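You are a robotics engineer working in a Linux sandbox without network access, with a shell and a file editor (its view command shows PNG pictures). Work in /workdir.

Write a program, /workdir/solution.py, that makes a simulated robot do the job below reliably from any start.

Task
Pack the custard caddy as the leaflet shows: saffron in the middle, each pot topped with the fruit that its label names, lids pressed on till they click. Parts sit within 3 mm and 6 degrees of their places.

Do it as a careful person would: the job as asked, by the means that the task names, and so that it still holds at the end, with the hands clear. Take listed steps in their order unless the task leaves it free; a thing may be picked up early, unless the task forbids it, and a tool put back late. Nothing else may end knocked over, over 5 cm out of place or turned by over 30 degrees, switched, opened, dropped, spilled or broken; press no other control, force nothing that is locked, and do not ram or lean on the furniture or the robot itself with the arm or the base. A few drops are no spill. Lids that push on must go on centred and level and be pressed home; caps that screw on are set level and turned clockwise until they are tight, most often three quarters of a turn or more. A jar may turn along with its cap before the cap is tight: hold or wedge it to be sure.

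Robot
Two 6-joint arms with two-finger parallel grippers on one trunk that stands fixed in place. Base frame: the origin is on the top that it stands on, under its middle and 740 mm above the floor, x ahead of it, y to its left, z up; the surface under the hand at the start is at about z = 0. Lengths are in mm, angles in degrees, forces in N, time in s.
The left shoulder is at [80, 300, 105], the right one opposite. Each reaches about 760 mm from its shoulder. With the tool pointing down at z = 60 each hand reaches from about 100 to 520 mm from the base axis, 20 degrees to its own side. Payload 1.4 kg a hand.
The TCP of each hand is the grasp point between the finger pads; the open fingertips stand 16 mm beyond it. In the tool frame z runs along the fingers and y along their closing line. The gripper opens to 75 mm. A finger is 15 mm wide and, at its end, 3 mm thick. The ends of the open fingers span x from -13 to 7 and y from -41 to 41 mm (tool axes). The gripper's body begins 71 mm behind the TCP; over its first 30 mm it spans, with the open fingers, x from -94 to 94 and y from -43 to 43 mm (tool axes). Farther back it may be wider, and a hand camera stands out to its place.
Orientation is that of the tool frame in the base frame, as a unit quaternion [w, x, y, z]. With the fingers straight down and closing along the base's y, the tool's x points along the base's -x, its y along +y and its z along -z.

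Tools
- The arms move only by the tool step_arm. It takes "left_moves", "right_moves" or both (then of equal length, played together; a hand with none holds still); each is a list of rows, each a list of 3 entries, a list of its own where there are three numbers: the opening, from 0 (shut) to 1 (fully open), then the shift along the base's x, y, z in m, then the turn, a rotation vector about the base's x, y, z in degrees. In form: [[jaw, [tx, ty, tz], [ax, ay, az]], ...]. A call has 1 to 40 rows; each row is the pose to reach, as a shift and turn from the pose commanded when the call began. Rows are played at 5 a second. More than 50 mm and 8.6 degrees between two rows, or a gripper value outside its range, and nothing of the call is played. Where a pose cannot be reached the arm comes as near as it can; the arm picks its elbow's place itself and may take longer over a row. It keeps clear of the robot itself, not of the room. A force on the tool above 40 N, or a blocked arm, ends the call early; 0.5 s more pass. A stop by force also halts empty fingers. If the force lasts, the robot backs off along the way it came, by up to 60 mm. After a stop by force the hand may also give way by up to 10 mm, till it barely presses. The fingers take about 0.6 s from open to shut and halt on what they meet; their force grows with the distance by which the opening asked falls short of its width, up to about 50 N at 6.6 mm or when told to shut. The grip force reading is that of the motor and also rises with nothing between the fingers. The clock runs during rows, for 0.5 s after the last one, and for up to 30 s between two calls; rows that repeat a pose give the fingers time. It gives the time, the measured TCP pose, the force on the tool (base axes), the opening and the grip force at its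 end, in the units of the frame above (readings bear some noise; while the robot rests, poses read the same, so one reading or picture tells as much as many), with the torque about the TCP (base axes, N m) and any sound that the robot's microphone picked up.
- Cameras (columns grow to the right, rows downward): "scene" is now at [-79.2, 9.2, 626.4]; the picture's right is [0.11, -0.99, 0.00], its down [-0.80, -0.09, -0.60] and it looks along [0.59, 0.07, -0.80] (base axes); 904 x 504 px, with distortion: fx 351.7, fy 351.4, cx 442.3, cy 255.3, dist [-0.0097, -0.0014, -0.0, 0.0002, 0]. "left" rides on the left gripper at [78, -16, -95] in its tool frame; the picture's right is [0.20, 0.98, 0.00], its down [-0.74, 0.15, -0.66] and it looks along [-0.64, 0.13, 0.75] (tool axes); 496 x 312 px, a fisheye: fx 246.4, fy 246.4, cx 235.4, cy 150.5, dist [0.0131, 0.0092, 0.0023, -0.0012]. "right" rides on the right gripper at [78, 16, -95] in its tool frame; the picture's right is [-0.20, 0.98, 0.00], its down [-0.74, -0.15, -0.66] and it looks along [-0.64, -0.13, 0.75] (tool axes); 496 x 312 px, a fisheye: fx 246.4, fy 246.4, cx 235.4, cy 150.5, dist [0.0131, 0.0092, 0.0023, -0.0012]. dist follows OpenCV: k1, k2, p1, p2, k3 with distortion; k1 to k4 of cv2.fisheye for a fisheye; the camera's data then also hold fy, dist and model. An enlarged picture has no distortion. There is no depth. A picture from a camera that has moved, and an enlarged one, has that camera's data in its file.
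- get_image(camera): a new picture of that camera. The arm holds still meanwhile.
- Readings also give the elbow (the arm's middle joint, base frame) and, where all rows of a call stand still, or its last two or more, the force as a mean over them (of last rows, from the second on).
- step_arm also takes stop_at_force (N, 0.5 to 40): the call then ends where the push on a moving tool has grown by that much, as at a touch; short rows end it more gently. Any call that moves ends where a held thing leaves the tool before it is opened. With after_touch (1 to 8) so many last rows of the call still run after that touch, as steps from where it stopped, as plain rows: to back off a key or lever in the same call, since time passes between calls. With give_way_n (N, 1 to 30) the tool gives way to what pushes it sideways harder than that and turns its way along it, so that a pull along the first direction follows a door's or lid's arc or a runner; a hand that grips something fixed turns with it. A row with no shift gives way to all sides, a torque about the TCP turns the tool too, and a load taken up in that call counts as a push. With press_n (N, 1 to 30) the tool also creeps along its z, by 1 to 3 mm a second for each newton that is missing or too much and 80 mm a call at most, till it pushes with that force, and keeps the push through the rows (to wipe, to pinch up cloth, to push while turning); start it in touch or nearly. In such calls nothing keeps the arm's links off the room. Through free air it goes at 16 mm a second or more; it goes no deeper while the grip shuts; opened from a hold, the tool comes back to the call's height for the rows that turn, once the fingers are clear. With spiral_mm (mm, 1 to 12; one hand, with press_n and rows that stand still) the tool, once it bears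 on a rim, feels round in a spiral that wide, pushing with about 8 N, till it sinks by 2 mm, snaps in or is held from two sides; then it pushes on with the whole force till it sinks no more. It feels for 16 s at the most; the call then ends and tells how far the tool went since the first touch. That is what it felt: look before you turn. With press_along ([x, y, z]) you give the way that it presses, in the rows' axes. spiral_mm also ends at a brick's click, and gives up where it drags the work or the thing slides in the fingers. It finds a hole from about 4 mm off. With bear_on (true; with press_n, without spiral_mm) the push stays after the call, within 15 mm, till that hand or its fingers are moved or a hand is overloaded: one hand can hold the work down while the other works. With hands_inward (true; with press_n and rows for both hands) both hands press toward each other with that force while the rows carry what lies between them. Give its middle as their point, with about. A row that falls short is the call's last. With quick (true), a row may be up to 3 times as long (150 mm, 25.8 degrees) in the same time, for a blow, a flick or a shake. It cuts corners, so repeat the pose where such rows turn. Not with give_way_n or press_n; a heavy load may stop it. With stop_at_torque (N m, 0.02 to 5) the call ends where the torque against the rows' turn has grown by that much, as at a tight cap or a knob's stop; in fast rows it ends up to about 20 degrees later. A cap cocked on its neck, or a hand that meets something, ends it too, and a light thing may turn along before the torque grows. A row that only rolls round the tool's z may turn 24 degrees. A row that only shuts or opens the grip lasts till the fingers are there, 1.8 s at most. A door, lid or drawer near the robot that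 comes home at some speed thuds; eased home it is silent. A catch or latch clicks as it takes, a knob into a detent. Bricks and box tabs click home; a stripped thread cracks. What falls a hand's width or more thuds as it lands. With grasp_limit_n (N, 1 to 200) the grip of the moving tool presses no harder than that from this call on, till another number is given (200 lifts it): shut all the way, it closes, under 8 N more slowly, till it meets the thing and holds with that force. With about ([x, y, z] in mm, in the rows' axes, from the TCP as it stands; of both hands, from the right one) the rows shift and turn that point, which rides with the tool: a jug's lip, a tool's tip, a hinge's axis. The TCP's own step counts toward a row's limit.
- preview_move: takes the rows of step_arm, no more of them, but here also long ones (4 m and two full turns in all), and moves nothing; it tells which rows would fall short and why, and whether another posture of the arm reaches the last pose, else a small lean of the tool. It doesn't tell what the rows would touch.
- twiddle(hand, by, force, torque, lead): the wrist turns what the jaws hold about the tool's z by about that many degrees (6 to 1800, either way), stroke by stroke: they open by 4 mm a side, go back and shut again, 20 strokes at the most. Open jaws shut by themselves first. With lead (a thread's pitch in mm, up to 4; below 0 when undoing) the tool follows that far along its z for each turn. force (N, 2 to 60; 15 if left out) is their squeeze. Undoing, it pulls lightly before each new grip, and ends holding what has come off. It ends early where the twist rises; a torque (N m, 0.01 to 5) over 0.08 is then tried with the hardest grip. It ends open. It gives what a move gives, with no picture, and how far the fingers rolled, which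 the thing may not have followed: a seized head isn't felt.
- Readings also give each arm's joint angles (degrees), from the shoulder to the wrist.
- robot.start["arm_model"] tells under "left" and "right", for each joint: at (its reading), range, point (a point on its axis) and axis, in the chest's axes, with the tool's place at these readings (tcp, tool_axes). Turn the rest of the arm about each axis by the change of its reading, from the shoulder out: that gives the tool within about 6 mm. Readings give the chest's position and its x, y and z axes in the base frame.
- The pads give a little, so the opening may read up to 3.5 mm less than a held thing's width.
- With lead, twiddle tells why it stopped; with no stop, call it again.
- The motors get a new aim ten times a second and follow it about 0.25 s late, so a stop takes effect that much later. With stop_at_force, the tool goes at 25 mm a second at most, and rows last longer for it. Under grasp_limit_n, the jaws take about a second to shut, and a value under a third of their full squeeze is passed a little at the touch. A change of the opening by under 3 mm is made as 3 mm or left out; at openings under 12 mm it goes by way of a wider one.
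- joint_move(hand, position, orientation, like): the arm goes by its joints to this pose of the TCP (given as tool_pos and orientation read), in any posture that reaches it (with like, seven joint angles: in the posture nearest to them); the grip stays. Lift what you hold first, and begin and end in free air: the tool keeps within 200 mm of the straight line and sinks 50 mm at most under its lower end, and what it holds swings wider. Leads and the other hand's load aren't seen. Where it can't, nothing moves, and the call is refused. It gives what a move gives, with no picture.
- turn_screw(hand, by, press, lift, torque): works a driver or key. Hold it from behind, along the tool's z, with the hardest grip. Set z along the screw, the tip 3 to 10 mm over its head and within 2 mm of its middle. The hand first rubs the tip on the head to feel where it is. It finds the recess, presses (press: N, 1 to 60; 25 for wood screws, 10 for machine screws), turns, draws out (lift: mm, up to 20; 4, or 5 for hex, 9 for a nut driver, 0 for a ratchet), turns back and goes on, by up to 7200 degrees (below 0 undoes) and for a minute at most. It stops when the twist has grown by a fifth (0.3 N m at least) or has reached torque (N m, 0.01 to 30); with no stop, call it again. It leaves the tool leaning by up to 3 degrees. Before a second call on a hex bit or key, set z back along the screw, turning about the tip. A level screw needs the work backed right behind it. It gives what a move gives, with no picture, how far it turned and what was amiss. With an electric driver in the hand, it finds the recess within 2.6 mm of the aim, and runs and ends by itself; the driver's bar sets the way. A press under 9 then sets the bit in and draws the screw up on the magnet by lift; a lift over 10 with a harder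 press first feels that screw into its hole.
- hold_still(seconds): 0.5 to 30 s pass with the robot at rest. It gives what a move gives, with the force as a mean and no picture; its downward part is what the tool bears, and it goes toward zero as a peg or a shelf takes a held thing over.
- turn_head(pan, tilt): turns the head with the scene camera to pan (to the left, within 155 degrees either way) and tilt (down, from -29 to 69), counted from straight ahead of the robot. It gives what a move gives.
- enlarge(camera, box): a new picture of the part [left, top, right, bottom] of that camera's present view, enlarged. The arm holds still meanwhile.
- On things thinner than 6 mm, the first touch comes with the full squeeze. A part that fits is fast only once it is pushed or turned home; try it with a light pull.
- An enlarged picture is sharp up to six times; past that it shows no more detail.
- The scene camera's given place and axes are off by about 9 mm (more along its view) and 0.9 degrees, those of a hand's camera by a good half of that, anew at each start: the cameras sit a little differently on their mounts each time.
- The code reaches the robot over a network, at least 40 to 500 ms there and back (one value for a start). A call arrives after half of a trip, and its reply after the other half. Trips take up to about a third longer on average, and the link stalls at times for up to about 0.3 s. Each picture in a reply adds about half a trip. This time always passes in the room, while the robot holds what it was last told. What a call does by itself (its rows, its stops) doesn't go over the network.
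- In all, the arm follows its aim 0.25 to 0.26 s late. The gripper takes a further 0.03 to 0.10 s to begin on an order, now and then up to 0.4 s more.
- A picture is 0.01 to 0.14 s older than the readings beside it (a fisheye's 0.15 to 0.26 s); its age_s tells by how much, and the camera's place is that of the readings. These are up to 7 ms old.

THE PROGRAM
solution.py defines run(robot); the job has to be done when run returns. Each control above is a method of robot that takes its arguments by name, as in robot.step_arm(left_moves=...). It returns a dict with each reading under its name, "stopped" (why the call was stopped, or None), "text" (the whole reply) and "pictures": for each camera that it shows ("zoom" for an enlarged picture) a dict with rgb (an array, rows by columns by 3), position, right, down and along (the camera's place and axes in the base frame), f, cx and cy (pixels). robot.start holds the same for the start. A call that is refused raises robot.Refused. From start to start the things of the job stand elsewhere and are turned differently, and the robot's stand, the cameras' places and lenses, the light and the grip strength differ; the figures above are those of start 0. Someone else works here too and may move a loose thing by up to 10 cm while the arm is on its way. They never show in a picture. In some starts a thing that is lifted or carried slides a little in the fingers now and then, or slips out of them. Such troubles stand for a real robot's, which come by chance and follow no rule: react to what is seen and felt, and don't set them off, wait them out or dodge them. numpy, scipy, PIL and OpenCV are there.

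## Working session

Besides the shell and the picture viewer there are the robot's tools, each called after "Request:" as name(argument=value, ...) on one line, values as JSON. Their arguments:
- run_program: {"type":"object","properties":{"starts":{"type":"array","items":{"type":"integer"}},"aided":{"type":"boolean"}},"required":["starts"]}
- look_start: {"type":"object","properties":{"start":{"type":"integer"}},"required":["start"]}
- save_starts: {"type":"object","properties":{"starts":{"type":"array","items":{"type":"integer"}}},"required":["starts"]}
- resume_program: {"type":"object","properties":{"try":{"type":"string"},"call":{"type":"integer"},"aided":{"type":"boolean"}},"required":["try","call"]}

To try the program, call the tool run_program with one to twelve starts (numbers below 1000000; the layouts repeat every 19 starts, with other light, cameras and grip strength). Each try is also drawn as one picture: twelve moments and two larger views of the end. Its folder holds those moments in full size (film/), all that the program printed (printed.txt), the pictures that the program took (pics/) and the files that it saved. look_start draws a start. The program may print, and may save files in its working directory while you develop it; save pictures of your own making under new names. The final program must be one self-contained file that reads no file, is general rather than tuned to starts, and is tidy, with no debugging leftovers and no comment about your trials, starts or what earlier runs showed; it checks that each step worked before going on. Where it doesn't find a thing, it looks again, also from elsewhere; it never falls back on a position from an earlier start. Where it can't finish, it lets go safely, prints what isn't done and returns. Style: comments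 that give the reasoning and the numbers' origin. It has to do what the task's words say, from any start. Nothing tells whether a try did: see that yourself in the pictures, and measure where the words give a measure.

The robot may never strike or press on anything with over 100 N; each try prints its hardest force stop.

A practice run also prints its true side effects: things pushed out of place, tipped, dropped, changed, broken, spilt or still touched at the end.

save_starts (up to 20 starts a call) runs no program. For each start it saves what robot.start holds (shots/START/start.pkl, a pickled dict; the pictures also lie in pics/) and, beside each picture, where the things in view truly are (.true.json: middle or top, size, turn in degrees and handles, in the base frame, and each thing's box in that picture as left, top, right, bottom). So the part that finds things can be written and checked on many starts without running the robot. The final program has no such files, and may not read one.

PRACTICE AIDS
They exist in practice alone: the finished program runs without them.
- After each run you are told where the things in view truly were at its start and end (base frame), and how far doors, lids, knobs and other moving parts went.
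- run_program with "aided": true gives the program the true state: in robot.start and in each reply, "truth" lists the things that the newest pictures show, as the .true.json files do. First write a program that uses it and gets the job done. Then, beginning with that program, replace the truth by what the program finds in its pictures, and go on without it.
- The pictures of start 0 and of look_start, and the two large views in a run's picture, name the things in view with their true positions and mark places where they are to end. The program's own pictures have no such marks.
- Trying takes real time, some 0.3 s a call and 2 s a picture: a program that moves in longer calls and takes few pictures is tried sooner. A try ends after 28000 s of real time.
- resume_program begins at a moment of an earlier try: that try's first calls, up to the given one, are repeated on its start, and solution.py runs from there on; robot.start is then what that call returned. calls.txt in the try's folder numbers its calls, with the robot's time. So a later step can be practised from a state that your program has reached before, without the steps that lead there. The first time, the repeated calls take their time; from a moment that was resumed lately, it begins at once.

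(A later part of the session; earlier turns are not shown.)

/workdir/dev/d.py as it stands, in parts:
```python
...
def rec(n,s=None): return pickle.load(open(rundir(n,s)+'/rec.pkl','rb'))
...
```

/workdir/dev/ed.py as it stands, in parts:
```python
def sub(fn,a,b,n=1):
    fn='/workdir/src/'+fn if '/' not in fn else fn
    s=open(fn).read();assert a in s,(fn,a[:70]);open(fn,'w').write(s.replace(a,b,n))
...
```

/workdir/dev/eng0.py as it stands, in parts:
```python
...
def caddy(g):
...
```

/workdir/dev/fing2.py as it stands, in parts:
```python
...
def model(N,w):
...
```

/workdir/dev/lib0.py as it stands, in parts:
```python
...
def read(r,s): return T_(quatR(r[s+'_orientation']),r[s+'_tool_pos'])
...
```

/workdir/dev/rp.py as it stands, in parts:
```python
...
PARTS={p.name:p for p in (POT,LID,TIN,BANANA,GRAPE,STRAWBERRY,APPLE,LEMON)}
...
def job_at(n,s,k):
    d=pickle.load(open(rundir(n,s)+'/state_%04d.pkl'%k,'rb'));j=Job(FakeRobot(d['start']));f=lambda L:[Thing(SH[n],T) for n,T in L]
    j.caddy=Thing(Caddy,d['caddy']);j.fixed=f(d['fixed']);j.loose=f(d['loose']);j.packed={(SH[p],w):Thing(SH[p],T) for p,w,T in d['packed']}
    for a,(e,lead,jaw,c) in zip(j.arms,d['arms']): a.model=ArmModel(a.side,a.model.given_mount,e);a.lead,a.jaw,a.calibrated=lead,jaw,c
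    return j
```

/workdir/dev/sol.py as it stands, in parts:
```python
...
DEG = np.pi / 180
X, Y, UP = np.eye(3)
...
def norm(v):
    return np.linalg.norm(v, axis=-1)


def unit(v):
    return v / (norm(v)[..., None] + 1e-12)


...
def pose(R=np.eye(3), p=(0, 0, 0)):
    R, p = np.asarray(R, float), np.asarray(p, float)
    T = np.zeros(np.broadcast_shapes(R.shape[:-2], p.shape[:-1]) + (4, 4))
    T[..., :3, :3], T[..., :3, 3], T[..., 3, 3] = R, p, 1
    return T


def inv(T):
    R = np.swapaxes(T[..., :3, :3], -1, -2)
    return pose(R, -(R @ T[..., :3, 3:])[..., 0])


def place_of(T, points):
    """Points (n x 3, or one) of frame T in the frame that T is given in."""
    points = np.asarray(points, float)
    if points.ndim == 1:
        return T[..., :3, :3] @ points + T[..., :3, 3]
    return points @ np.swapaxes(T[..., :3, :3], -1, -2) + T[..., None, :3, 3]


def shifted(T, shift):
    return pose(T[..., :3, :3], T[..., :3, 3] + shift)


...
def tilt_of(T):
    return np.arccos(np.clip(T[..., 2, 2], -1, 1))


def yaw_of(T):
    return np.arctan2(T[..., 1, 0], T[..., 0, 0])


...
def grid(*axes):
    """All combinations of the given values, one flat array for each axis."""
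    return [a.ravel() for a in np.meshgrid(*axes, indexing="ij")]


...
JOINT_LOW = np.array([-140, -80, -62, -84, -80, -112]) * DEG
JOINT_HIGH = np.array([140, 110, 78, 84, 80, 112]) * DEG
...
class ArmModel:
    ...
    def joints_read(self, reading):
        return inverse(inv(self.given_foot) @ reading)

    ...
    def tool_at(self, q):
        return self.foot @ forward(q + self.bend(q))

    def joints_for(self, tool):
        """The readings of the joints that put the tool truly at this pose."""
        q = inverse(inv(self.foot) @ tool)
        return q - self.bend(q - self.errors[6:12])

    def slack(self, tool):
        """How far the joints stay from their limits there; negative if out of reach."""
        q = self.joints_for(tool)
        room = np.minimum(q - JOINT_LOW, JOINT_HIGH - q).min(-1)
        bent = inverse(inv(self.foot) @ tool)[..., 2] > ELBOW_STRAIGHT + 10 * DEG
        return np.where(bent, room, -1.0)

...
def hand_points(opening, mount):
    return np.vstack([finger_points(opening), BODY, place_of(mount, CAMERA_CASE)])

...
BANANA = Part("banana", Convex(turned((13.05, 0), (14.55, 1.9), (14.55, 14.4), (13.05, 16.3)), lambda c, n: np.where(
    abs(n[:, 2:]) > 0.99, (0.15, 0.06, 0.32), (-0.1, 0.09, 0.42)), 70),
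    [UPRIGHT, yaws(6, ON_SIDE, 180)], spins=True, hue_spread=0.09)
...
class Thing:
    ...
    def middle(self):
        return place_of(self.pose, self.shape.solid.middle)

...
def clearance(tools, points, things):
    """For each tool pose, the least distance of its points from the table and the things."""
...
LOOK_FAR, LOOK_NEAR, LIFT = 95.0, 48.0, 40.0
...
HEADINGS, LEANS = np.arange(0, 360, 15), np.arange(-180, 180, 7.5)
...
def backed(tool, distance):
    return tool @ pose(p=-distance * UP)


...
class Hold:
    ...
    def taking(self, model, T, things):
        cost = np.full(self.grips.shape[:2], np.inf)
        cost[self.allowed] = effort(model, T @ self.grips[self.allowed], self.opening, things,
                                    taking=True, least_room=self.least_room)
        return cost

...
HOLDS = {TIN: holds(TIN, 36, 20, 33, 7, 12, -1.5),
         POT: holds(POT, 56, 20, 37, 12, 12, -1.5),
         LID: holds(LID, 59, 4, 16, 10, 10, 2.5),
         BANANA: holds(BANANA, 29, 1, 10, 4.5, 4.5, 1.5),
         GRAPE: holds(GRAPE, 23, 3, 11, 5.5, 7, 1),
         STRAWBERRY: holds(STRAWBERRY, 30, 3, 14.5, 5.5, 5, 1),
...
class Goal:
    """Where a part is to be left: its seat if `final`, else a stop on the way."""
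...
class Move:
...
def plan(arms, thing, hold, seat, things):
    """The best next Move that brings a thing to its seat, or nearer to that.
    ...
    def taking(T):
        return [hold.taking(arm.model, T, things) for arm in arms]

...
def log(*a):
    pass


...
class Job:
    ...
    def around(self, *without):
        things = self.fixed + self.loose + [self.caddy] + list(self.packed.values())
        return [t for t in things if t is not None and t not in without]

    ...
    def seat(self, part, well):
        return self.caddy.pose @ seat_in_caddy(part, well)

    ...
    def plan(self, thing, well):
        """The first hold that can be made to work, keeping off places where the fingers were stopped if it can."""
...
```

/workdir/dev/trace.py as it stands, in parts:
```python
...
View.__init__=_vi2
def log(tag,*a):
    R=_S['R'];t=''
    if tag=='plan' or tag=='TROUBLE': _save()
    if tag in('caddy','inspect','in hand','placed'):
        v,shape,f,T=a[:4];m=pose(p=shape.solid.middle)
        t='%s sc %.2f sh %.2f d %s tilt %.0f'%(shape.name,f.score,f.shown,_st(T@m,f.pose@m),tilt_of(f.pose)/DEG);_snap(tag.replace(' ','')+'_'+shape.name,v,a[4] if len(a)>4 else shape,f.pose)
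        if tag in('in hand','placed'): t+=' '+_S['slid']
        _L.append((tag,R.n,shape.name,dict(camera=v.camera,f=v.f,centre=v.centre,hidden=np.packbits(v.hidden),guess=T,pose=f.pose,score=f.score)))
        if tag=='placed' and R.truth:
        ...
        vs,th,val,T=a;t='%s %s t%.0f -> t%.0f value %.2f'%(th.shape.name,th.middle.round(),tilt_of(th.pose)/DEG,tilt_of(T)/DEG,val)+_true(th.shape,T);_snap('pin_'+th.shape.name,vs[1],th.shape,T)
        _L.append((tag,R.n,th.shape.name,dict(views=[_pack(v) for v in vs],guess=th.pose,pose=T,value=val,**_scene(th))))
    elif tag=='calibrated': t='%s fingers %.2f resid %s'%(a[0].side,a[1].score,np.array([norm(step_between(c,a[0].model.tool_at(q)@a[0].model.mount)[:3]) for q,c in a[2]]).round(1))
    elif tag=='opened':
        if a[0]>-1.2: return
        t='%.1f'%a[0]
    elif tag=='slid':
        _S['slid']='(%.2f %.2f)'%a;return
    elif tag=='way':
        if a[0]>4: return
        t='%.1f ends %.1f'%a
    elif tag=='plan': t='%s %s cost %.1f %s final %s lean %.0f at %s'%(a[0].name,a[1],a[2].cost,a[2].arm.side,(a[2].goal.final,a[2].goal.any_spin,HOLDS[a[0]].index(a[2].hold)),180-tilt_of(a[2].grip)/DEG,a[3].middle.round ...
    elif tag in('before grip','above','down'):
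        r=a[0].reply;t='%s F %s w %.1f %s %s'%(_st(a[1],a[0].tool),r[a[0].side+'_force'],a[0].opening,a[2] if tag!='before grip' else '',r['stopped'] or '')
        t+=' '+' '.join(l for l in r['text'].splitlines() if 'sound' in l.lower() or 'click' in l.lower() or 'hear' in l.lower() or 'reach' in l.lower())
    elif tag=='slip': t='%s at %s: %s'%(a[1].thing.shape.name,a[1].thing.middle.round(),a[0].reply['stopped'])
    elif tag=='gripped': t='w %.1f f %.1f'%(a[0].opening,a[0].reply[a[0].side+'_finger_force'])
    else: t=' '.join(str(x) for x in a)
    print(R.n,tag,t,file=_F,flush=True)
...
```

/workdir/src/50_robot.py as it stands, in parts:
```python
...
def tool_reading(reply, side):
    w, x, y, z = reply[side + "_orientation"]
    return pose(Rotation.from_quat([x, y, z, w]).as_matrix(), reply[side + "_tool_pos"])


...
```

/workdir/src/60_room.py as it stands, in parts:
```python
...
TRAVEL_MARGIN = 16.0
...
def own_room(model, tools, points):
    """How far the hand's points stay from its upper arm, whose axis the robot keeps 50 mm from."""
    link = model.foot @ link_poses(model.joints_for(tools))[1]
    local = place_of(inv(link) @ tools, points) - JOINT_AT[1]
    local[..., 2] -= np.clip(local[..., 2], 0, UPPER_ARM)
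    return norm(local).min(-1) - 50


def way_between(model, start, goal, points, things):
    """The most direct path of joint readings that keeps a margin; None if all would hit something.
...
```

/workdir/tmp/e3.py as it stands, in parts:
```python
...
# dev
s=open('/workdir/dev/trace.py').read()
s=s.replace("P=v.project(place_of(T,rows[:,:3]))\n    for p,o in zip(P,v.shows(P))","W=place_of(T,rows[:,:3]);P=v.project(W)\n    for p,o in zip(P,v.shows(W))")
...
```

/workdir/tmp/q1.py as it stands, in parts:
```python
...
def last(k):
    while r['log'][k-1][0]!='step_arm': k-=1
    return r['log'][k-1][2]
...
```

```bash
cd /workdir && cat src/35_solids.py src/20_kinematics.py; sed -n 1,253p src/40_shapes.py
```

```text
# ---------------------------------------------------------------------------
# Solids, for keeping clear of things and for knowing what hides what.
# ---------------------------------------------------------------------------

def ring(radius, z, count=24):
    angle = np.arange(count) * 2 * np.pi / count
    return np.stack([radius * np.cos(angle), radius * np.sin(angle), z + 0 * angle], 1)


def turned(*profile, count=48):
    """Points on a body of revolution, from (radius, z) pairs."""
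    return np.vstack([ring(radius, z, count) for radius, z in profile])


def block(low, high, spacing):
    """Points all over the surface of a box."""
    axes = [np.linspace(a, b, 1 + int(np.ceil((b - a) / spacing))) for a, b in zip(low, high)]
    points = np.stack(grid(*axes), 1)
    return points[np.any((points == low) | (points == high), 1)]


class Prism:
    """An upright box, or with `rounded` a cylinder, between two corners, less its `hollows`."""

    def __init__(self, low, high, rounded=False, hollows=()):
        low, high = np.array(low, float), np.array(high, float)
        self.middle, self.half, self.hollows = (low + high) / 2, (high - low) / 2, hollows
        self.radius = self.half[:2].min() if rounded else 0.0
        self.core = self.half[:2] - self.radius
        corners = np.stack(grid([-1, 1], [-1, 1], [-1, 1]), 1) * np.r_[self.core, self.half[2]]
        self.cloud = np.unique((self.middle + corners[:, None] + ring(self.radius, 0, 16)).reshape(-1, 3), axis=0)

    def beside(self, points):
        """Signed distance from its outline as seen from above."""
        flat = abs(points[..., :2] - self.middle[:2]) - self.core
        return norm(np.maximum(flat, 0)) + np.minimum(flat.max(-1), 0) - self.radius

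    def distance(self, points):
        """Signed distance from the surface, negative inside."""
        side, end = self.beside(points), abs(points[..., 2] - self.middle[2]) - self.half[2]
        distance = np.hypot(np.maximum(side, 0), np.maximum(end, 0)) + np.minimum(np.maximum(side, end), 0)
        for hollow in self.hollows:
            distance = np.maximum(distance, -hollow.distance(points))
        return distance

    def top(self, points):
        """The height at which it bears things at these places; within 2 mm of an edge they slip off."""
        height = np.where(self.beside(points) < -2, self.middle[2] + self.half[2], -np.inf)
        for hollow in self.hollows:
            height = np.where(hollow.beside(points) < 2, hollow.middle[2] - hollow.half[2], height)
        return height


def bore(radius, floor, x=0, y=0):
    return Prism((x - radius, y - radius, floor), (x + radius, y + radius, 500), rounded=True)


# A finger's sections as measured in the hand's pictures: z, back x, front x, thickness.
FINGER = np.array([[16.5, -7, 6, 3], [3, -18, 6.5, 5], [-12, -31, 7, 7.5], [-35, -52, 8, 17], [-60, -70, 11, 28]])
# The gripper's body lies behind the fingers; the wrist's motors follow it up to 270 mm from the TCP.
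BODY = np.vstack([block((-94, -45, -180), (12, 45, -71), 28), block((-84, -40, -270), (-4, 40, -215), 45)])
CAMERA_CASE = block((-15, -15, -28), (15, 15, 4), 16)


def finger_points(opening):
    points = []
    for z in (16.5, 13, 9.5, 6, 1, -5, -12, -23, -35, -48, -60):
        back, front, thickness = (np.interp(-z, -FINGER[:, 0], column) for column in FINGER[:, 1:].T)
        x, y, side = grid(np.linspace(back, front, 2 + int((front - back) / 12)), [0, thickness], [-1, 1])
        points.append(np.stack([x, side * (opening / 2 + y), z + 0 * x], 1))
    return np.vstack(points)


def hand_points(opening, mount):
    return np.vstack([finger_points(opening), BODY, place_of(mount, CAMERA_CASE)])

# ---------------------------------------------------------------------------
# Kinematics. The numbers are robot.start["arm_model"] turned to the posture
# with the upper arm upright and the forearm and tool level, counted from the
# foot of the first axis. The dummy third joint is left out.
# ---------------------------------------------------------------------------

FOOT = {"left": np.array([60.0, 300, 0]), "right": np.array([60.0, -300, 0])}
JOINT_AT = np.array([[0, 0, 64], [20, 0, 105], [20, 0, 369], [265, 0, 429],
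                     [339.1, 0, 429], [339.1, 0, 429]])
JOINT_AXIS = np.array([UP, Y, Y, Y, UP, X])
TOOL_AT_ZERO = pose([[0, 0, 1], [0, 1, 0], [-1, 0, 0]], [505.4, 0, 385])
WRIST_IN_TOOL = place_of(inv(TOOL_AT_ZERO), JOINT_AT[5])
UPPER_ARM, FOREARM, WRIST_LINK = 264.0, np.hypot(245, 60), 74.1
ELBOW_STRAIGHT = -np.arctan2(245, 60)
# The joints' ranges, less a few degrees for corrections; the elbow stays 14 degrees from straight.
JOINT_LOW = np.array([-140, -80, -62, -84, -80, -112]) * DEG
JOINT_HIGH = np.array([140, 110, 78, 84, 80, 112]) * DEG
# Rough link weights (N) and centres; they only shape the sag, whose size is calibrated.
LINK_WEIGHT = [0, 14.4, 9.6, 4.6, 3.9, 5.9]
LINK_CENTRE = np.array([[0, 0, 80], [20, 0, 237], [142, 0, 399], [302, 0, 429],
                        [339, 0, 429], [405, 0, 429]])


def link_poses(q):
    """How each of the six links has moved from the zero posture."""
    T, links = np.eye(4), []
    for k in range(6):
        R = rot_about(JOINT_AXIS[k], q[..., k])
        T = T @ pose(R, JOINT_AT[k] - R @ JOINT_AT[k])
        links.append(T)
    return links


def forward(q):
    return link_poses(q)[5] @ TOOL_AT_ZERO


def inverse(T):
    """Joint angles (elbow up) for tool poses. Too far away gives a straight elbow."""
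    wrist = place_of(T, WRIST_IN_TOOL)
    yaw = np.arctan2(wrist[..., 1], wrist[..., 0])
    R = rot_about(UP, -yaw) @ T[..., :3, :3] @ TOOL_AT_ZERO[:3, :3].T
    pitch = np.arctan2(-R[..., 2, 0], R[..., 0, 0])
    pitch = np.where(pitch < -np.pi / 2, pitch + 2 * np.pi, pitch)
    out = norm(wrist[..., :2]) - WRIST_LINK * np.cos(pitch) - JOINT_AT[1, 0]
    up = wrist[..., 2] + WRIST_LINK * np.sin(pitch) - JOINT_AT[1, 2]
    bend = np.arccos(np.clip((out ** 2 + up ** 2 - UPPER_ARM ** 2 - FOREARM ** 2)
                             / (2 * UPPER_ARM * FOREARM), -1, 1))
    shoulder = np.arctan2(out, up) - np.arctan2(FOREARM * np.sin(bend),
                                                UPPER_ARM + FOREARM * np.cos(bend))
    elbow = bend + ELBOW_STRAIGHT
    return np.stack([yaw, shoulder, elbow, pitch - shoulder - elbow,
                     np.arcsin(np.clip(R[..., 1, 0], -1, 1)),
                     np.arctan2(-R[..., 1, 2], R[..., 1, 1])], -1)


def gravity_torques(q):
    """The torque (N m) of the arm's own weight about each joint."""
    links = link_poses(q)
    moment, weight, torques = 0.0, 0.0, []
    for k in range(5, -1, -1):
        moment = moment + LINK_WEIGHT[k] * place_of(links[k], LINK_CENTRE[k])
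        weight += LINK_WEIGHT[k]
        lever = moment - weight * place_of(links[k], JOINT_AT[k])
        torques.append(np.sum(np.cross(lever, -UP) * (links[k][..., :3, :3] @ JOINT_AXIS[k]), -1))
    return np.stack(torques[::-1], -1) / 1000


class ArmModel:
    """Turns the motors' readings into the true tool pose, and back.

    The errors are a misplaced camera (6 numbers), the joints' zeros (6), their sag under
    load (6) and a misplaced foot (6). Before any picture each is taken to lie within SPREAD
    of USUAL: the sizes that the robot's description gives, and a sag of some tenths of a
    degree per N m in the small wrist motors.
    """

    USUAL = np.r_[np.zeros(12), np.array([0, 0.03, 0.05, 0.3, 0.3, 0]) * DEG, np.zeros(6)]
    SPREAD = np.r_[[6.0] * 3, [0.5 * DEG] * 3, np.array([1.5, 0.7, 0.8, 2.5, 1.5, 1.8]) * DEG,
                   np.array([0.01, 0.03, 0.06, 0.15, 0.15, 0.01]) * DEG,
                   [12.0, 12.0, 4.0], np.array([0.6, 0.8, 1.2]) * DEG]

    def __init__(self, side, given_mount, errors=USUAL):
        self.side, self.given_mount, self.errors = side, given_mount, errors
        self.mount = moved(given_mount, errors[:6])
        self.given_foot = pose(p=FOOT[side])
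        self.foot = moved(self.given_foot, errors[18:])

    def bend(self, q):
        return self.errors[6:12] + self.errors[12:18] * gravity_torques(q)

    def joints_read(self, reading):
        return inverse(inv(self.given_foot) @ reading)

    def reading_at(self, q):
        return self.given_foot @ forward(q)

    def tool_at(self, q):
        return self.foot @ forward(q + self.bend(q))

    def joints_for(self, tool):
        """The readings of the joints that put the tool truly at this pose."""
        q = inverse(inv(self.foot) @ tool)
        return q - self.bend(q - self.errors[6:12])

    def slack(self, tool):
        """How far the joints stay from their limits there; negative if out of reach."""
        q = self.joints_for(tool)
        room = np.minimum(q - JOINT_LOW, JOINT_HIGH - q).min(-1)
        bent = inverse(inv(self.foot) @ tool)[..., 2] > ELBOW_STRAIGHT + 10 * DEG
        return np.where(bent, room, -1.0)

    def calibrated(self, sightings, fingers):
        """The model that best explains (joint readings, true camera pose) pairs.

        `fingers` is the Fit of the tool in the camera's picture, if there is one. A pose is
        trusted to 0.5 mm and 0.15 degrees: the rounding of the readings and the joints' play.
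        """
        q = np.array([s[0] for s in sightings])
        seen = np.array([s[1] for s in sightings])
        noise = np.r_[[0.5] * 3, [0.15 * DEG] * 3]

        def trial(z):
            return ArmModel(self.side, self.given_mount, self.USUAL + z * self.SPREAD)

        def misfit(z):
            model = trial(z)
            parts = [z, (step_between(seen, model.tool_at(q) @ model.mount) / noise).ravel()]
            if fingers is not None:
                parts.append(fingers.weight @ step_between(fingers.pose, inv(model.mount)))
            return np.concatenate(parts)

        start = (self.errors - self.USUAL) / self.SPREAD
        return trial(least_squares(misfit, start, loss="soft_l1", f_scale=2.0).x)


# ---------------------------------------------------------------------------
# The shapes. Sizes and colour changes were measured in enlarged pictures from
# several sides. `detail` (mm) is the step at which a shape's edges are sampled.
# ---------------------------------------------------------------------------

CADDY_TOP, WELL_FLOOR = 28.7, 11.2
WELL_DEPTH = CADDY_TOP - WELL_FLOOR
# Heights in a pot: the custard, the shoulder on which the lid comes to sit, and the rim.
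CUSTARD_TOP, SHOULDER, RIM = 43.8, 45.3, 53.0
# Each label's well (mm from the middle well) and its ink's colour against the wood.
WELLS = {"apple": (-50, 50), "banana": (50, 50), "strawberry": (-50, -50), "grape": (50, -50)}
INKS = {"apple": (-0.38, -0.35, 0.25), "banana": (0.09, 0.0, 0.55),
        "strawberry": (-0.59, 0.5, -0.1), "grape": (-0.65, 0.2, -0.4)}


class Caddy:
    """Origin: on the table under the middle well; the labels read along x."""

    name, detail, doubt = "caddy", 0.5, 0.0
    solid = Prism((-100, -105, 0), (100, 100, CADDY_TOP),
                  hollows=[bore(18.55, WELL_FLOOR)] + [bore(28.55, WELL_FLOOR, *xy) for xy in WELLS.values()])

    def __init__(self, filled=()):
        rows = [rectangle(-100, 100, -105, 100, CADDY_TOP, 12, any_change(0.2))]
        if "tin" not in filled:
            rows.append(arc(18.55, 26.8, brighter(0.25), count=20))
        for name, (x, y) in WELLS.items():
            ink, middle = np.array(INKS[name]), 61 * np.sign(x)
            rows.append(rectangle(middle - 30.85, middle + 30.85, y - 50.85, y - 34.15, 29.2, 6, -ink))
            # The yellow ring differs from the wood in hue alone, which the cameras smear.
            if name != "banana":
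                rows.append(arc(33.4, 29, brighter(-0.7 * ink[0]), count=28, centre=(x, y)))
                rows.append(arc(31.2, 29, brighter(0.7 * ink[0]), count=28, centre=(x, y)))
            if name not in filled:
                rows.append(arc(28.55, 26.8, brighter(0.25), count=28, centre=(x, y)))
        self.rows = np.vstack(rows)

    def edges(self, eye):
        return self.rows


class Fingers:
    """The dark outline of the fingers as their own camera sees it; origin: the TCP."""

    detail, doubt = 0.2, 0.0
    # x, y beyond half the opening, z
    INNER = np.array([[-45.3, 1.8, -30], [-6.7, -0.1, 14.6], [5, 0.3, 16.4]])
    OUTER = np.array([[6.2, 2.9, 14], [6.15, 4.9, 3], [6.35, 7.5, -12], [7.1, 16.6, -35]])
    CORNERS = np.array([[-7, 0, 16], [6, 0, 16.5], [6, 3, 16], [-7, 3, 15], [6.4, 7.5, -12],
                        [8, 0, -12], [-30, 0, -12], [-30, 7.5, -12], [-70, 2, -60], [11, 2, -60],
                        [11, 30, -60], [-70, 30, -60]])

    def __init__(self, opening):
        rows, self.solids = [], []
        for side in (-1, 1):
            def placed(points):
                return (points + Y * opening / 2) * [1, side, 1]
            for nodes, counts, across in ((self.INNER, (16, 10), -side), (self.OUTER, (8, 6, 8), side)):
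                nodes = placed(nodes)
                rows += [line(a, b, across * Y, n, brighter(0.5))
                         for a, b, n in zip(nodes, nodes[1:], counts)]
            self.solids += [placed(self.CORNERS[:8]), placed(self.CORNERS[4:])]
        self.rows = np.vstack(rows)

    def edges(self, eye):
        return self.rows


class Board:
    name, solid = "board", Prism((-130, -120, 0), (130, 120, 10))


class Leaflet:
    """Origin: the middle of its foot, z running up the card, which leans back."""

    name, lean, solid = "leaflet", 17 * DEG, Prism((0, -215, 0), (12, 215, 300))


class Post:
    """The column that carries the head, with room for the wrist's links that follow the hand."""

    name, solid = "post", Prism((-200, -110, 0), (25, 110, 700))


class Plate:
    """What an arm is bolted on, with the margin that the robot itself keeps from it."""

    name, solid = "plate", Prism((-70, -125, 0), (75, 125, 56))


class Bump:
    """Whatever a fingertip has run into. Origin: that tip, z along the finger."""

    name, solid = "bump", Prism((-4, -2, -2), (4, 2, 4))


class Part:
    """A loose thing. Origin: the middle of its underside when it sits as in the caddy.

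    `rests` are the attitudes in which it can lie on a flat top. A part that `spins` looks the
    same at any turn about its z. One that `rolls` is too round to show a tilt; it is taken as it lies.
    """

    def __init__(self, name, hull, rests, spins=False, rolls=False, detail=0.25, doubt=0.008, hue_spread=0.17,
                 hollows=()):
        self.name, self.hull, self.spins, self.rolls = name, hull, spins, rolls
        self.detail, self.doubt, self.hue_spread = detail, doubt, hue_spread
        self.rests = np.concatenate([np.reshape(R, (-1, 3, 3)) for R in rests])
        self.solid = Prism(hull.cloud.min(0), hull.cloud.max(0), spins or rolls, hollows)

    def edges(self, eye):
        return self.hull.edges(eye)

    def leeway(self, T, shift, turn, axes=np.eye(3)):
        """The freedom for fitting it near this pose, less the turns that don't show.

        A round part's heading shows only faintly, so it is never known as well as another's.
        """
        own = np.diag([0, 0, 2] if self.rolls else [1, 1, not self.spins])
        turns = T[:3, :3] @ own @ T[:3, :3].T @ (axes * turn) * DEG
        directions, sizes, _ = np.linalg.svd(turns)
        return np.hstack([freedom(shift, 0, axes),
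                          freedom(0, np.round(sizes / DEG, 3), directions, T[:3, :3] @ self.solid.middle)])

    def lying_leeway(self, T, shift, turn, height=2.0):
        """The same for a part at rest, which is level unless it is taken to lean on something."""
        slant = np.arccos(np.clip(self.rests[:, 2] @ T[2, :3], -1, 1)).min()
        tilt = turn if slant > 5 * DEG else 1.0
        return self.leeway(T, (shift, shift, height), (tilt, tilt, turn))


class Tin(Part):
    """A gold ring shines on the near side of its cap."""

    def edges(self, eye):
        return np.vstack([self.hull.edges(eye)]
                         + [arc(radius, 38.6, any_change(0.3), eye, (0, 85), 36) for radius in (16.3, 17.2)])


class Pot(Part):
    """From afar the clear wall hardly shows beside the custard; from near its foot and sides do, too."""

    CUSTARD = Convex(turned((26.6, 4), (26.6, 42.5)), lambda c, n: (-0.1, 0.1, 0.55), 48)

    def edges(self, eye):
        if norm(eye) > 450:
            return np.vstack([self.CUSTARD.edges(eye), arc(26.7, 42.4, brighter(-0.12), eye, (0, 70), 40),
                              arc(24.6, 52.9, brighter(-0.15), eye, (0, 75), 40),
                              arc(25.4, 52.9, any_change(0.25), eye, (95, 180), 40),
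                              arc(28.1, SHOULDER, any_change(0.2), eye, (0, 80), 30)])
        faint = any_change(0.15)
        sides = rot_about(UP, np.array([-1, 1]) * np.arccos(28.1 / max(norm(eye[:2]), 28.2))) @ unit(eye * [1, 1, 0])
        return np.vstack([self.CUSTARD.edges(eye), arc(28, 1, faint, eye, (0, 70), 40),
                          arc(26.7, 42.3, faint, eye, (0, 70), 30), arc(28.1, SHOULDER, faint, eye, (0, 100), 30),
                          arc(23.7, RIM, faint, eye, (0, 70), 30), arc(25.3, RIM, faint, eye, (80, 180), 40)]
                         + [line(28.1 * side, 28.1 * side + SHOULDER * UP, side, 7, faint) for side in sides])


class Lid(Part):
    """A clear dome on a frosted skirt.

    From afar the skirt's top shows as a bright ring. From near all its edges show, but the
    hand's shadow may darken any of its faces.
    """

    def edges(self, eye):
        if norm(eye) > 450:
            skirt = [arc(26.6, 8.1, brighter(0.25), count=56), arc(29.55, 8.1, brighter(-0.17), count=40)]
        else:
            # Seen edge-on, the rings fall together and would fit any straight line, so they count for less.
            faint, count = any_change(0.15), int(np.clip(120 * abs(unit(eye - 4 * UP)[2]), 10, 48))
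            skirt = [arc(26.6, 8.1, faint, count=count), arc(29.55, 8.1, faint, count=count),
                     arc(26.6, 0, faint, eye, (115, 180), count), arc(29.55, 0, any_change(0.25), eye, (0, 70), count)]
        return np.vstack([self.hull.edges(eye), *skirt])


class Squeezed:
    """A soft part as it looks when pressed to a share of its width along an axis of its own."""

    def __init__(self, part, axis, share):
        self.part, self.detail, self.doubt = part, part.detail, 0.02
        self.strain = np.eye(3) + (share - 1) * np.outer(axis, axis)

    def edges(self, eye):
        middle = self.part.solid.middle
        rows = self.part.edges(middle + np.linalg.solve(self.strain, eye - middle))
        return edge_rows(middle + (rows[:, POINT] - middle) @ self.strain, rows[:, ALONG] @ self.strain,
                         rows[:, ACROSS], rows[:, CHANGE])


def yaws(count, R=np.eye(3), span=360):
    return rot_about(UP, np.arange(count) * span * DEG / count) @ R


def wedge(radius, angle, half_length, long_radius, skin, flesh):
    """A piece of an ellipsoid with cut ends. It lies on a cut face, its skin toward +y."""
    x, swing = grid(np.linspace(-half_length, half_length, 13), np.linspace(0, angle, 9))
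    r = radius * np.sqrt(1 - (x / long_radius) ** 2)
    cloud = np.vstack([np.stack([x, r * np.cos(swing), r * np.sin(swing)], 1), [-half_length * X, half_length * X]])
    cuts = np.array([X, -X, -UP, [0, -np.sin(angle), np.cos(angle)]])
    return Convex(cloud - Y * radius / 2,
                  lambda c, n: np.where((n @ cuts.T).max(1, keepdims=True) > 0.999, flesh, skin), 80)


def berry():
    """The strawberry's radius is a cubic in the direction. Its tip points along +y, away from the green leaves."""
    x, y, z = BALL.T
    radius = (15.29 + 0.93 * x - 1.32 * y + 0.2 * z + 0.73 * x * y - x * z - 0.32 * y * z - 2.11 * x * y * z
              + x * x * (0.2 - 0.57 * x - 0.43 * y + 0.59 * z) + y * y * (-0.19 - 3.9 * x + 2.38 * y + 2.89 * z))
    cloud = np.maximum(BALL * radius[:, None] + (0.5, -0.7, 14), (-99, -99, 0))
    return Convex(cloud, lambda c, n: (-1.3, 0.95, 0.0), 70)


def tip_merit(view, T, earlier):
    """What speaks for the strawberry's heading, as an addition to its fit's score.

    Its outline is a rounded triangle, and from near a wrong corner may fit better by 0.1. So
    the earlier heading holds, unless green shows where the leaves would be (worth up to 0.2).
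    """
    def colours(points):
        return view.sample(view.colours(2), place_of(T, points))
    leaves = np.vstack([ring(2, 0, 6), ring(4.5, 0, 12)]) @ ON_SIDE.T + (3.1, -14.8, 15.5)
    light, red, _ = (colours(leaves) - np.median(colours(9 * BALL + 14 * UP), 0)).T
    facing = -unit(place_of(inv(T), view.eye))[1]
    green = np.mean((red < -0.5) & (light < 0.6))
    return (green - 0.3) * np.clip(facing + 0.25, 0, 0.3) + 0.08 * T[:3, 1] @ earlier[:3, 1]


BALL = turned(*[(np.sin(a), np.cos(a)) for a in np.linspace(0.01, np.pi - 0.01, 15)], count=28)
UPRIGHT, ON_SIDE, UPSIDE_DOWN = rot_about(X, np.array([0, 90, 180]) * DEG)
POT = Pot("pot", Convex(turned((28.1, 0), (28.1, SHOULDER), (25.4, RIM)), lambda c, n: (-0.1, 0.16, 0.7), 40),
          [UPRIGHT, yaws(12, ON_SIDE), UPSIDE_DOWN], spins=True, hue_spread=0.09, hollows=[bore(23.6, CUSTARD_TOP)])
LID = Lid("lid", Convex(turned((29.55, 0), (29.44, 25), (26.8, 33), (23.5, 39), (20.6, 42.1)),
                        lambda c, n: any_change(-0.2), 40),
          [UPRIGHT, yaws(12, ON_SIDE), yaws(12, rot_about(X, 112 * DEG)), UPSIDE_DOWN], spins=True)
TIN = Tin("tin", Convex(turned((17.4, 0), (18.05, 29.6), (18.03, 38.4)), lambda c, n: np.where(
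    c[:, 2:] > 29.6, (-1.0, 0.9, 0.14), (-0.45, 0.3, 1.1)), 90),
    [UPRIGHT, yaws(12, ON_SIDE), UPSIDE_DOWN], spins=True, hue_spread=0.22)
BANANA = Part("banana", Convex(turned((13.05, 0), (14.55, 1.9), (14.55, 14.4), (13.05, 16.3)), lambda c, n: np.where(
    abs(n[:, 2:]) > 0.99, (0.15, 0.06, 0.32), (-0.1, 0.09, 0.42)), 70),
    [UPRIGHT, yaws(6, ON_SIDE, 180)], spins=True, hue_spread=0.09)
GRAPE = Part("grape", Convex(BALL * (12.1, 11, 11.1) + 10.9 * UP, lambda c, n: (-1.1, 0.5, -0.12), 50),
             [yaws(4, span=180)], rolls=True, doubt=0.012)
STRAWBERRY = Part("strawberry", berry(), [yaws(18)], rolls=True, detail=0.4, doubt=0.015)
APPLE = Part("apple", wedge(24.2, 64 * DEG, 18, 25.15, (-0.7, 0.7, 0.36), (-0.1, 0.06, 0.3)), [yaws(12)])
LEMON = Part("lemon", wedge(24, 58 * DEG, 25, 31, (-0.3, 0.1, 1.2), (-0.35, 0.0, 0.5)), [yaws(12)])


def seat_in_caddy(part, well):
    x, y = WELLS.get(well, (0, 0))
    z = {TIN: 0, POT: 0, LID: SHOULDER}.get(part, CUSTARD_TOP)
    return standing(x, y, WELL_FLOOR + z)
```

```bash
cd /workdir/dev && cat > b248.py <<'E'
from rp import *
j=job_at(39,248,342)
b=[t for t in j.loose if t.shape is BANANA][0]
print('banana in caddy',place_of(inv(j.caddy.pose),b.middle).round(1),(inv(j.caddy.pose)@b.pose)[:3,2].round(2),'caddy',j.caddy.middle.round(),yaw_of(j.caddy.pose)/DEG)
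things=j.around(b)
for hi,hold in enumerate(HOLDS[BANANA]):
  for arm in j.arms:
    tools=(b.pose@hold.grips).reshape(-1,4,4)
    lean,slope=np.pi-tilt_of(tools),abs(np.arcsin(tools[:,2,1]))
    k=np.flatnonzero((lean<53*DEG)&(slope<37*DEG))
    way=np.array([tools[k],shifted(tools[k],20*UP),shifted(tools[k],LIFT*UP)]+[backed(tools[k],d) for d in (20,LOOK_NEAR)])
    sl=arm.model.slack(way).min(0);k,way=k[sl>0],way[:,sl>0]
    if not len(k): print(hi,arm.side,'no reach');continue
    pts=hand_points(hold.opening,arm.model.mount)
    room=clearance(way,pts,things)
    i=np.argmax(room.min(0))
    t=hold.taking(arm.model,b.pose,things)
    print(hi,arm.side,len(k),'best room',room[:,i].round(1),'lean',(lean[k[i]]/DEG).round(),'rel lean',LEANS[k[i]%len(LEANS)],'taking',t.min(),[LEANS[x] for x in np.flatnonzero(t.min(0)<np.inf)])
    print('   plan',plan(j.arms,b,hold,Goal(j.seat(BANANA,'banana'),True,True),things).cost)
E
python3 b248.py
```

```text
banana in caddy [10.  28.9 46.2] [-0.2   0.82  0.54] caddy [ 335. -115.   15.] -89.87191629113241
0 left 33 best room [-2.2  4.5 14.2  2.4  3.2] lean 48.0 rel lean 97.5 taking inf []
   plan inf
0 right 38 best room [-2.2  4.5 14.2  2.4  3.2] lean 48.0 rel lean 97.5 taking inf []
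   plan inf
1 left 33 best room [-1.6  4.4 19.8  0.4 13.4] lean 42.0 rel lean 90.0 taking inf []
   plan inf
1 right 38 best room [-1.6  4.4 19.8  0.4 13.4] lean 42.0 rel lean 90.0 taking inf []
   plan inf
2 left 33 best room [-1.6  4.4 19.8  0.4 13.4] lean 42.0 rel lean 90.0 taking inf []
   plan inf
2 right 37 best room [-1.6  4.4 19.8  0.4 13.4] lean 42.0 rel lean 90.0 taking inf []
   plan inf
3 left 33 best room [-1.6  4.4 19.8  0.4 13.4] lean 42.0 rel lean 90.0 taking inf []
   plan inf
3 right 37 best room [-1.6  4.4 19.8  0.4 13.4] lean 42.0 rel lean 90.0 taking inf []
   plan inf
4 left 33 best room [-1.5  5.1 20.3  2.7 17.9] lean 36.0 rel lean 82.5 taking inf []
   plan inf
4 right 37 best room [-1.5  5.1 20.3  2.7 17.9] lean 36.0 rel lean 82.5 taking inf []
   plan inf
```

```bash
cd /workdir && cp -r src tmp/src_bak10 && cd dev && python3 - <<'E'
from ed import *
between('60_room.py','def clearance(tools, points, things):','def own_room','''def clearances(tools, points, things):
    """For each tool pose, the least distance of its points from the table and from each thing in turn."""
    world = place_of(tools, points)
    least = [world[..., 2].min(-1)]
    for thing in things:
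        # Only points within 40 mm of a thing's bounds are worth measuring; more is ample anyway.
        cloud = thing.cloud
        near = np.all((world > cloud.min(0) - 40) & (world < cloud.max(0) + 40), -1)
        distance = np.full(near.shape, 40.0)
        distance[near] = thing.distance(world[near])
        least.append(distance.min(-1))
    return np.array(least)


def clearance(tools, points, things):
    return clearances(tools, points, things).min(0)


''')
between('60_room.py','def way_between','def outlooks','''def way_between(model, start, goal, points, things):
    """The most direct path of joint readings that keeps a margin; None if all would hit something.

    Each obstacle counts by itself, so that a tight place at one end excuses no other on the way.
    Detours rise at both ends. They may also swing outward, for the hand to turn near its own
    shoulder, or inward, to pass the leaflet.
    """
    def margins_of(tools):
        return np.vstack([clearances(tools, points, things), own_room(model, tools, points) + 12]).min(1)

    ends = model.tool_at(np.array([start, goal]))
    at_ends, heights = margins_of(ends), ends[:, 2, 3]
    outward = unit((ends[:, :3, 3] - model.foot[:3, 3]) * [1, 1, 0])
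    detours = sorted(zip(*grid([0, 40, -40, 80, -80, -130], [0, 15, 30, 50, 75, 110, 150])),
                     key=lambda detour: 1.5 * abs(detour[0]) + detour[1])
    best, least_risk = None, np.inf
    for detour in [None] + detours:
        stations = [start, goal]
        if detour:
            raised = shifted(ends, UP * (heights.max() + detour[1] - heights)[:, None])
            between = np.array([raised[0], *shifted(raised, detour[0] * outward), raised[1]]) if detour[0] else raised
            stations[1:1] = np.clip(model.joints_for(between), JOINT_LOW, JOINT_HIGH)
        path = np.vstack([np.linspace(a, b, 2 + int(abs(b - a).max() / (2 * DEG)))[1:]
                          for a, b in zip(stations, stations[1:])])
        margins = margins_of(model.tool_at(path))
        if np.all(margins >= np.minimum(TRAVEL_MARGIN, at_ends - 1)):
            return path
        # The chance of a touch falls off with the margin about as the arm's errors do.
        risk = np.sum(np.exp(-margins / 5))
        if risk < 0.95 * least_risk and np.all(margins > np.minimum(at_ends, 0) - 8):
            best, least_risk = path, risk
            log("way", margins, at_ends, things)
    return best


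''')
E
cat ed.py; cd .. ; cat build.sh; cat dev/rec.py
```

```text
def sub(fn,a,b,n=1):
    fn='/workdir/src/'+fn if '/' not in fn else fn
    s=open(fn).read();assert a in s,(fn,a[:70]);open(fn,'w').write(s.replace(a,b,n))
def between(fn,a,b,new):
    """replace from the start of a up to (not including) b"""
    fn='/workdir/src/'+fn if '/' not in fn else fn
    s=open(fn).read();i=s.index(a);j=s.index(b,i+1) if b else len(s);open(fn,'w').write(s[:i]+new+s[j:])
#!/bin/bash
# ./build.sh [extra files]: solution.py = src/*.py + extras ; also dev/sol.py (no extras) for offline use
cd /workdir; cat src/*.py > dev/sol.py; cat dev/sol.py dev/rec.py "$@" > solution.py; python3 -m py_compile solution.py
"""dev recorder: exec'd into the solution namespace by experiments"""
import pickle as _pk, time as _tm, sys as _sys
class Rec:
    def __init__(s,robot):
        s._r=robot;s.start=robot.start;s.Refused=robot.Refused;s.log=[];s.n=0;s.cap=1500;s.truth=robot.start.get('truth')
    def __getattr__(s,name):
        f=getattr(s._r,name)
        def g(**kw):
            s.n+=1
            if s.n>s.cap: raise KeyboardInterrupt('call cap')
            r=f(**kw)
            if r.get('truth'): s.truth=r['truth']
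            q={k:v for k,v in r.items() if k!='pictures'}
            q['pictures']={c:{**{k:v for k,v in p.items() if k!='rgb'},'n':s.n} for c,p in (r.get('pictures') or {}).items()}
            for p in (r.get('pictures') or {}).values(): p['n']=s.n
            s.log.append((name,kw,q));return r
        return g
    def dump(s,**extra):
        _pk.dump(dict(start=s.start,log=s.log,**extra),open('rec.pkl','wb'))
```

```bash
cd /workdir && python3 - <<'E'
import re
s=open('dev/trace.py').read()
a=s.index("    elif tag=='way':");b=s.index("    elif tag=='plan'")
s=s[:a]+"""    elif tag=='way':
        _S['way']=a;return
"""+s[b:]
s=s.replace("def log(tag,*a):","""_wb=way_between
def way_between(*a):
    _S['way']=None;p=_wb(*a);m,q0,q1,pts,things=a
    if p is not None:
        tl=m.tool_at(p);mg=np.vstack([clearances(tl,pts,things),own_room(m,tl,pts)+12]);nm=['table']+[t.shape.name for t in things]+['own']
        bad=['%s %.1f (ends %.1f %.1f)'%(n,x.min(),x[0],x[-1]) for n,x in zip(nm,mg) if x.min()<5]
        if bad: print(_S['R'].n,'way',*bad,file=_F,flush=True)
    return p
def log(tag,*a):""")
open('dev/trace.py','w').write(s)
E
cd dev; python3 - <<'E'
from ed import *
sub('60_room.py','''            log("way", margins, at_ends, things)
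''','')
E
cd ..; ./build.sh dev/trace.py; cat tmp/src_bak10/*.py > dev/sol_old.py; cd dev; cat > wb1.py <<'E'
from rp import *
import sol_old,glob,time
for n in (39,32):
  for dd in sorted(glob.glob('/workdir/runs/%03d_start*'%n)):
    s=int(dd.split('start')[1]);r=pickle.load(open(dd+'/rec.pkl','rb'));L=r['L']
    states=sorted(int(f[-8:-4]) for f in glob.glob(dd+'/state_*'))
    for (t0,k0,n0,e0),(t1,k1,n1,e1) in zip(L,L[1:]):
        if t0==t1=='in hand' and k0<420:
            try: j=job_at(n,s,max(k for k in states if k<k0))
            except Exception as e: continue
            side='left' if 'left' in r['log'][k0-1][1].get('camera') else 'right';arm=j.arms[side=='right']
            q0,q1=(arm.model.joints_read(tool_reading(r['log'][k-1][2],side)) for k in (k0,k1))
            part=PARTS[n0];w=r['log'][k0-1][2][side+'_gripper_width']
            held=min([t for t in j.loose if t.shape is part],key=lambda t:norm(t.middle[:2]-e0['pose'][:2,3]))
            pts=np.vstack([hand_points(w,arm.model.mount),place_of(inv(arm.model.tool_at(q0))@e0['pose'],part.solid.cloud)])
            things=j.around(held);nm=['table']+[t.shape.name for t in things]+['own'];out=[]
            for f in (sol_old.way_between,way_between):
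                t=time.time();p=f(arm.model,q0,q1,pts,things)
                if p is None: out.append('None');continue
                tl=arm.model.tool_at(p);mg=np.vstack([clearances(tl,pts,things),own_room(arm.model,tl,pts)+12])
                out.append(' '.join('%s %.1f(%.0f,%.0f)'%(x,m.min(),m[0],m[-1]) for x,m in zip(nm,mg) if m.min()<min(11,m[0]-1.5,m[-1]-1.5)))
                tt=time.time()-t
            if any(out): print(n,s,k0,n0,side,'OLD',out[0],'| NEW',out[1],'%.1fs'%tt)
E
timeout 560 python3 wb1.py
```

```text
Traceback (most recent call last):
  File "/workdir/dev/wb1.py", line 12, in <module>
    q0,q1=(arm.model.joints_read(tool_reading(r['log'][k-1][2],side)) for k in (k0,k1))
    ^^^^^
  File "/workdir/dev/wb1.py", line 12, in <genexpr>
    q0,q1=(arm.model.joints_read(tool_reading(r['log'][k-1][2],side)) for k in (k0,k1))
                                 ~~~~~~~~~~~~^^^^^^^^^^^^^^^^^^^^^^^
  File "/workdir/dev/sol.py", line 928, in tool_reading
    w, x, y, z = reply[side + "_orientation"]
                 ~~~~~^^^^^^^^^^^^^^^^^^^^^^^
KeyError: 'left_orientation'
```

```bash
cd /workdir/dev && python3 - <<'E'
s=open('wb1.py').read()
s=s.replace("r['log'][k-1][2],side)","last(r,k),side)").replace("r['log'][k0-1][2][side","last(r,k0)[side").replace("for n in (39,32):","def last(r,k): return next(l[2] for l in r['log'][k-1::-1] if l[0]=='step_arm')\nfor n in (39,32):")
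open('wb1.py','w').write(s)
E
timeout 560 python3 wb1.py
```

```text
39 246 193 strawberry left OLD apple 10.3(28,40) pot 6.2(40,13) pot -2.3(40,40) | NEW pot 7.2(40,40) 2.5s
32 214 161 pot left OLD pot 9.0(40,40) | NEW  0.1s
32 217 93 pot left OLD pot 7.6(40,40) | NEW  0.1s
```

```bash
cd /workdir/dev && cat score.py; python3 score.py 39 | cut -c1-250; python3 score.py 32 | cut -c1-250; python3 score.py 30 | cut -c1-250; cat ap1.py
```

```text
# end errors from the last truths of aided runs: score.py RUN
from ap1 import *
import glob
n=int(sys.argv[1]);np.set_printoptions(precision=1,suppress=True,linewidth=200)
for d in sorted(glob.glob('/workdir/runs/%03d_start*'%n),key=lambda d:int(d.split('start')[1])):
    s=int(d.split('start')[1]);r=rec(n,s);last={}
    for name,kw,q in r['log']:
        for x in q.get('truth') or []: last[x['name']]=x
    try: C=true_caddy(r)
    except Exception: print(s,'?');continue
    o=[]
    for nm,w in WELLS.items():
        x=last[NM[nm]];e=place_of(inv(C),x['centre'])[:2]-w;o.append('%s %.1f%s%s'%(nm[:3],norm(e),' t%d'%x['tilt'] if x['tilt']>3 else '',' y%d'%((x['yaw']-yaw_of(C)/DEG+180)%360-180) if nm in('apple','strawberry') else ''))
    print(s,len(r['log']),' | '.join(o))
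237 497 app 1.1 y0 | ban 1.6 | str 0.9 y3 | gra 1.3
238 495 app 1.2 y0 | ban 1.2 | str 3.3 y-3 | gra 0.9
239 530 app 1.7 y0 | ban 1.3 | str 2.6 y0 | gra 1.8
240 496 app 0.8 y1 | ban 0.8 | str 1.6 y-5 | gra 1.6
241 503 app 1.1 y0 | ban 2.6 | str 2.3 y2 | gra 0.0
242 579 app 0.6 y-1 | ban 1.0 | str 2.5 y-1 | gra 0.7
243 488 app 1.4 y0 | ban 0.9 | str 2.1 y5 | gra 1.1
244 521 app 1.9 y-1 | ban 0.0 | str 1.7 y4 | gra 0.3
245 589 app 1.1 y0 | ban 7.2 | str 2.0 y7 | gra 92.8
246 784 app 0.9 y0 | ban 141.9 | str 2.0 y3 | gra 0.5
247 510 app 1.1 y0 | ban 1.8 | str 2.3 y0 | gra 1.2
248 537 app 0.3 y0 | ban 43.6 t123 | str 0.3 y1 | gra 0.3
213 490 app 0.8 y0 | ban 2.0 | str 1.3 y0 | gra 1.0
214 490 app 1.5 y0 | ban 1.2 | str 1.4 y0 | gra 1.0
215 557 app 2.1 y0 | ban 1.4 t180 | str 0.7 y4 | gra 1.5
216 478 app 1.8 y1 | ban 1.2 | str 0.4 y5 | gra 1.2
217 500 app 0.7 y0 | ban 0.6 | str 0.9 y133 | gra 1.2
218 475 app 1.9 y1 | ban 361.0 | str 6.6 y6 | gra 0.2
219 507 app 1.0 y0 | ban 1.8 | str 1.0 y4 | gra 0.8
220 473 app 1.7 y0 | ban 0.7 | str 1.1 y128 | gra 1.3
221 594 app 0.9 y0 | ban 0.4 | str 3.2 y-4 | gra 0.8
222 495 app 0.6 y1 | ban 0.6 | str 1.7 y2 | gra 0.4
223 413 app 0.7 y0 | ban 209.7 | str 215.1 y-70 | gra 329.4
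224 478 app 1.0 y1 | ban 0.7 | str 0.9 y3 | gra 0.4
1 475 app 0.6 y0 | ban 1.3 | str 2.3 y0 | gra 1.5
4 296 app 1.7 y0 | ban 219.7 t19 | str 249.9 y-162 | gra 354.7
8 495 app 2.2 y0 | ban 1.3 | str 1.7 y135 | gra 1.4
12 478 app 0.9 y0 | ban 1.4 | str 2.5 y-4 | gra 1.7
13 507 app 0.8 y0 | ban 0.7 | str 3.1 y0 | gra 1.5
14 509 app 0.9 y0 | ban 1.4 | str 1.2 y2 | gra 0.8
15 491 app 1.9 y0 | ban 1.3 | str 2.1 y-1 | gra 1.0
16 497 app 1.5 y0 | ban 1.2 | str 2.3 y6 | gra 1.9
17 525 app 0.5 y0 | ban 1.2 | str 1.4 y3 | gra 1.5
18 478 app 0.2 y0 | ban 1.5 | str 1.9 y2 | gra 0.9
24 552 app 1.2 y0 | ban 2.0 | str 0.1 y-3 | gra 0.8
28 543 app 1.1 y0 | ban 2.6 | str 0.2 y1 | gra 1.4
from rp import *
import re
NM={'pot':'custard pot','banana':'banana slice','grape':'seedless grape','strawberry':'ripe strawberry','apple':'apple piece'}
def true_caddy(r):
    "caddy pose from all packed things at the end (averages out the rounding)"
    last={}
    for name,kw,q in r['log']:
        t=q.get('truth') or []
        if sum(x['name']=='custard pot' for x in t)==4 and any(x['name']=='custard caddy' for x in t): last=t
    c=[x for x in last if x['name']=='custard caddy'][0];T=standing(*c['centre'][:2],0,c['yaw']*DEG)@pose(p=(0,2.5,0))
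    P=np.array([x['centre'][:2]+[0] for x in last if x['name'] in('custard pot','saffron tin','dome lid','custard caddy')],float)
    L=place_of(inv(T),P);W=np.round(L/50)*50;W[[x['name']=='custard caddy' for x in last if x['name'] in('custard pot','saffron tin','dome lid','custard caddy')]]=(0,-2.5,0)
    ok=norm(L-W)<3
    s=least_squares(lambda z:(place_of(T@standing(z[0],z[1],0,z[2]),W[ok])-P[ok])[:,:2].ravel(),np.zeros(3)).x
    return T@standing(s[0],s[1],0,s[2])
if __name__=='__main__':
  for n,s in [(29,s) for s in (0,5,7,9,10,11)]+[(27,s) for s in (1,2,3,8)]:
    r=rec(n,s);C=true_caddy(r);L=r['L'];caddy=None
    for i,(t,k,nm,e) in enumerate(L):
        if t=='caddy': caddy=e['pose']
        if t=='in hand': hand=(k,e)
        if t=='placed' and nm==sys.argv[1]:
            part=PARTS[nm];mid=place_of(e['pose'],part.solid.middle);loc=place_of(inv(caddy),mid);w=np.r_[np.sign(loc[:2])*50,0]
            def tru(k):
                th=[x for x in r['log'][k-1][2].get('truth',[]) if x['name']==NM[nm]]
                return (place_of(inv(C),th[0]['centre'])-w).round(1) if th else None
            ray=unit(place_of(inv(caddy),e['camera'][:3,3])-loc)
            ko=max(j for j in range(1,k) if r['log'][j-1][0]=='step_arm' and any(kw[-1][0]>0 and all(abs(np.array(kw[-1][1]))==0) for kk,kw in r['log'][j-1][1].items() if 'moves' in kk))
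            print(n,s,k,'before',tru(ko-1),'true',tru(k),'seen',(loc-w).round(1),'elev %.0f az %.0f'%(np.arcsin(ray[2])/DEG,np.arctan2(ray[1],ray[0])/DEG))
```

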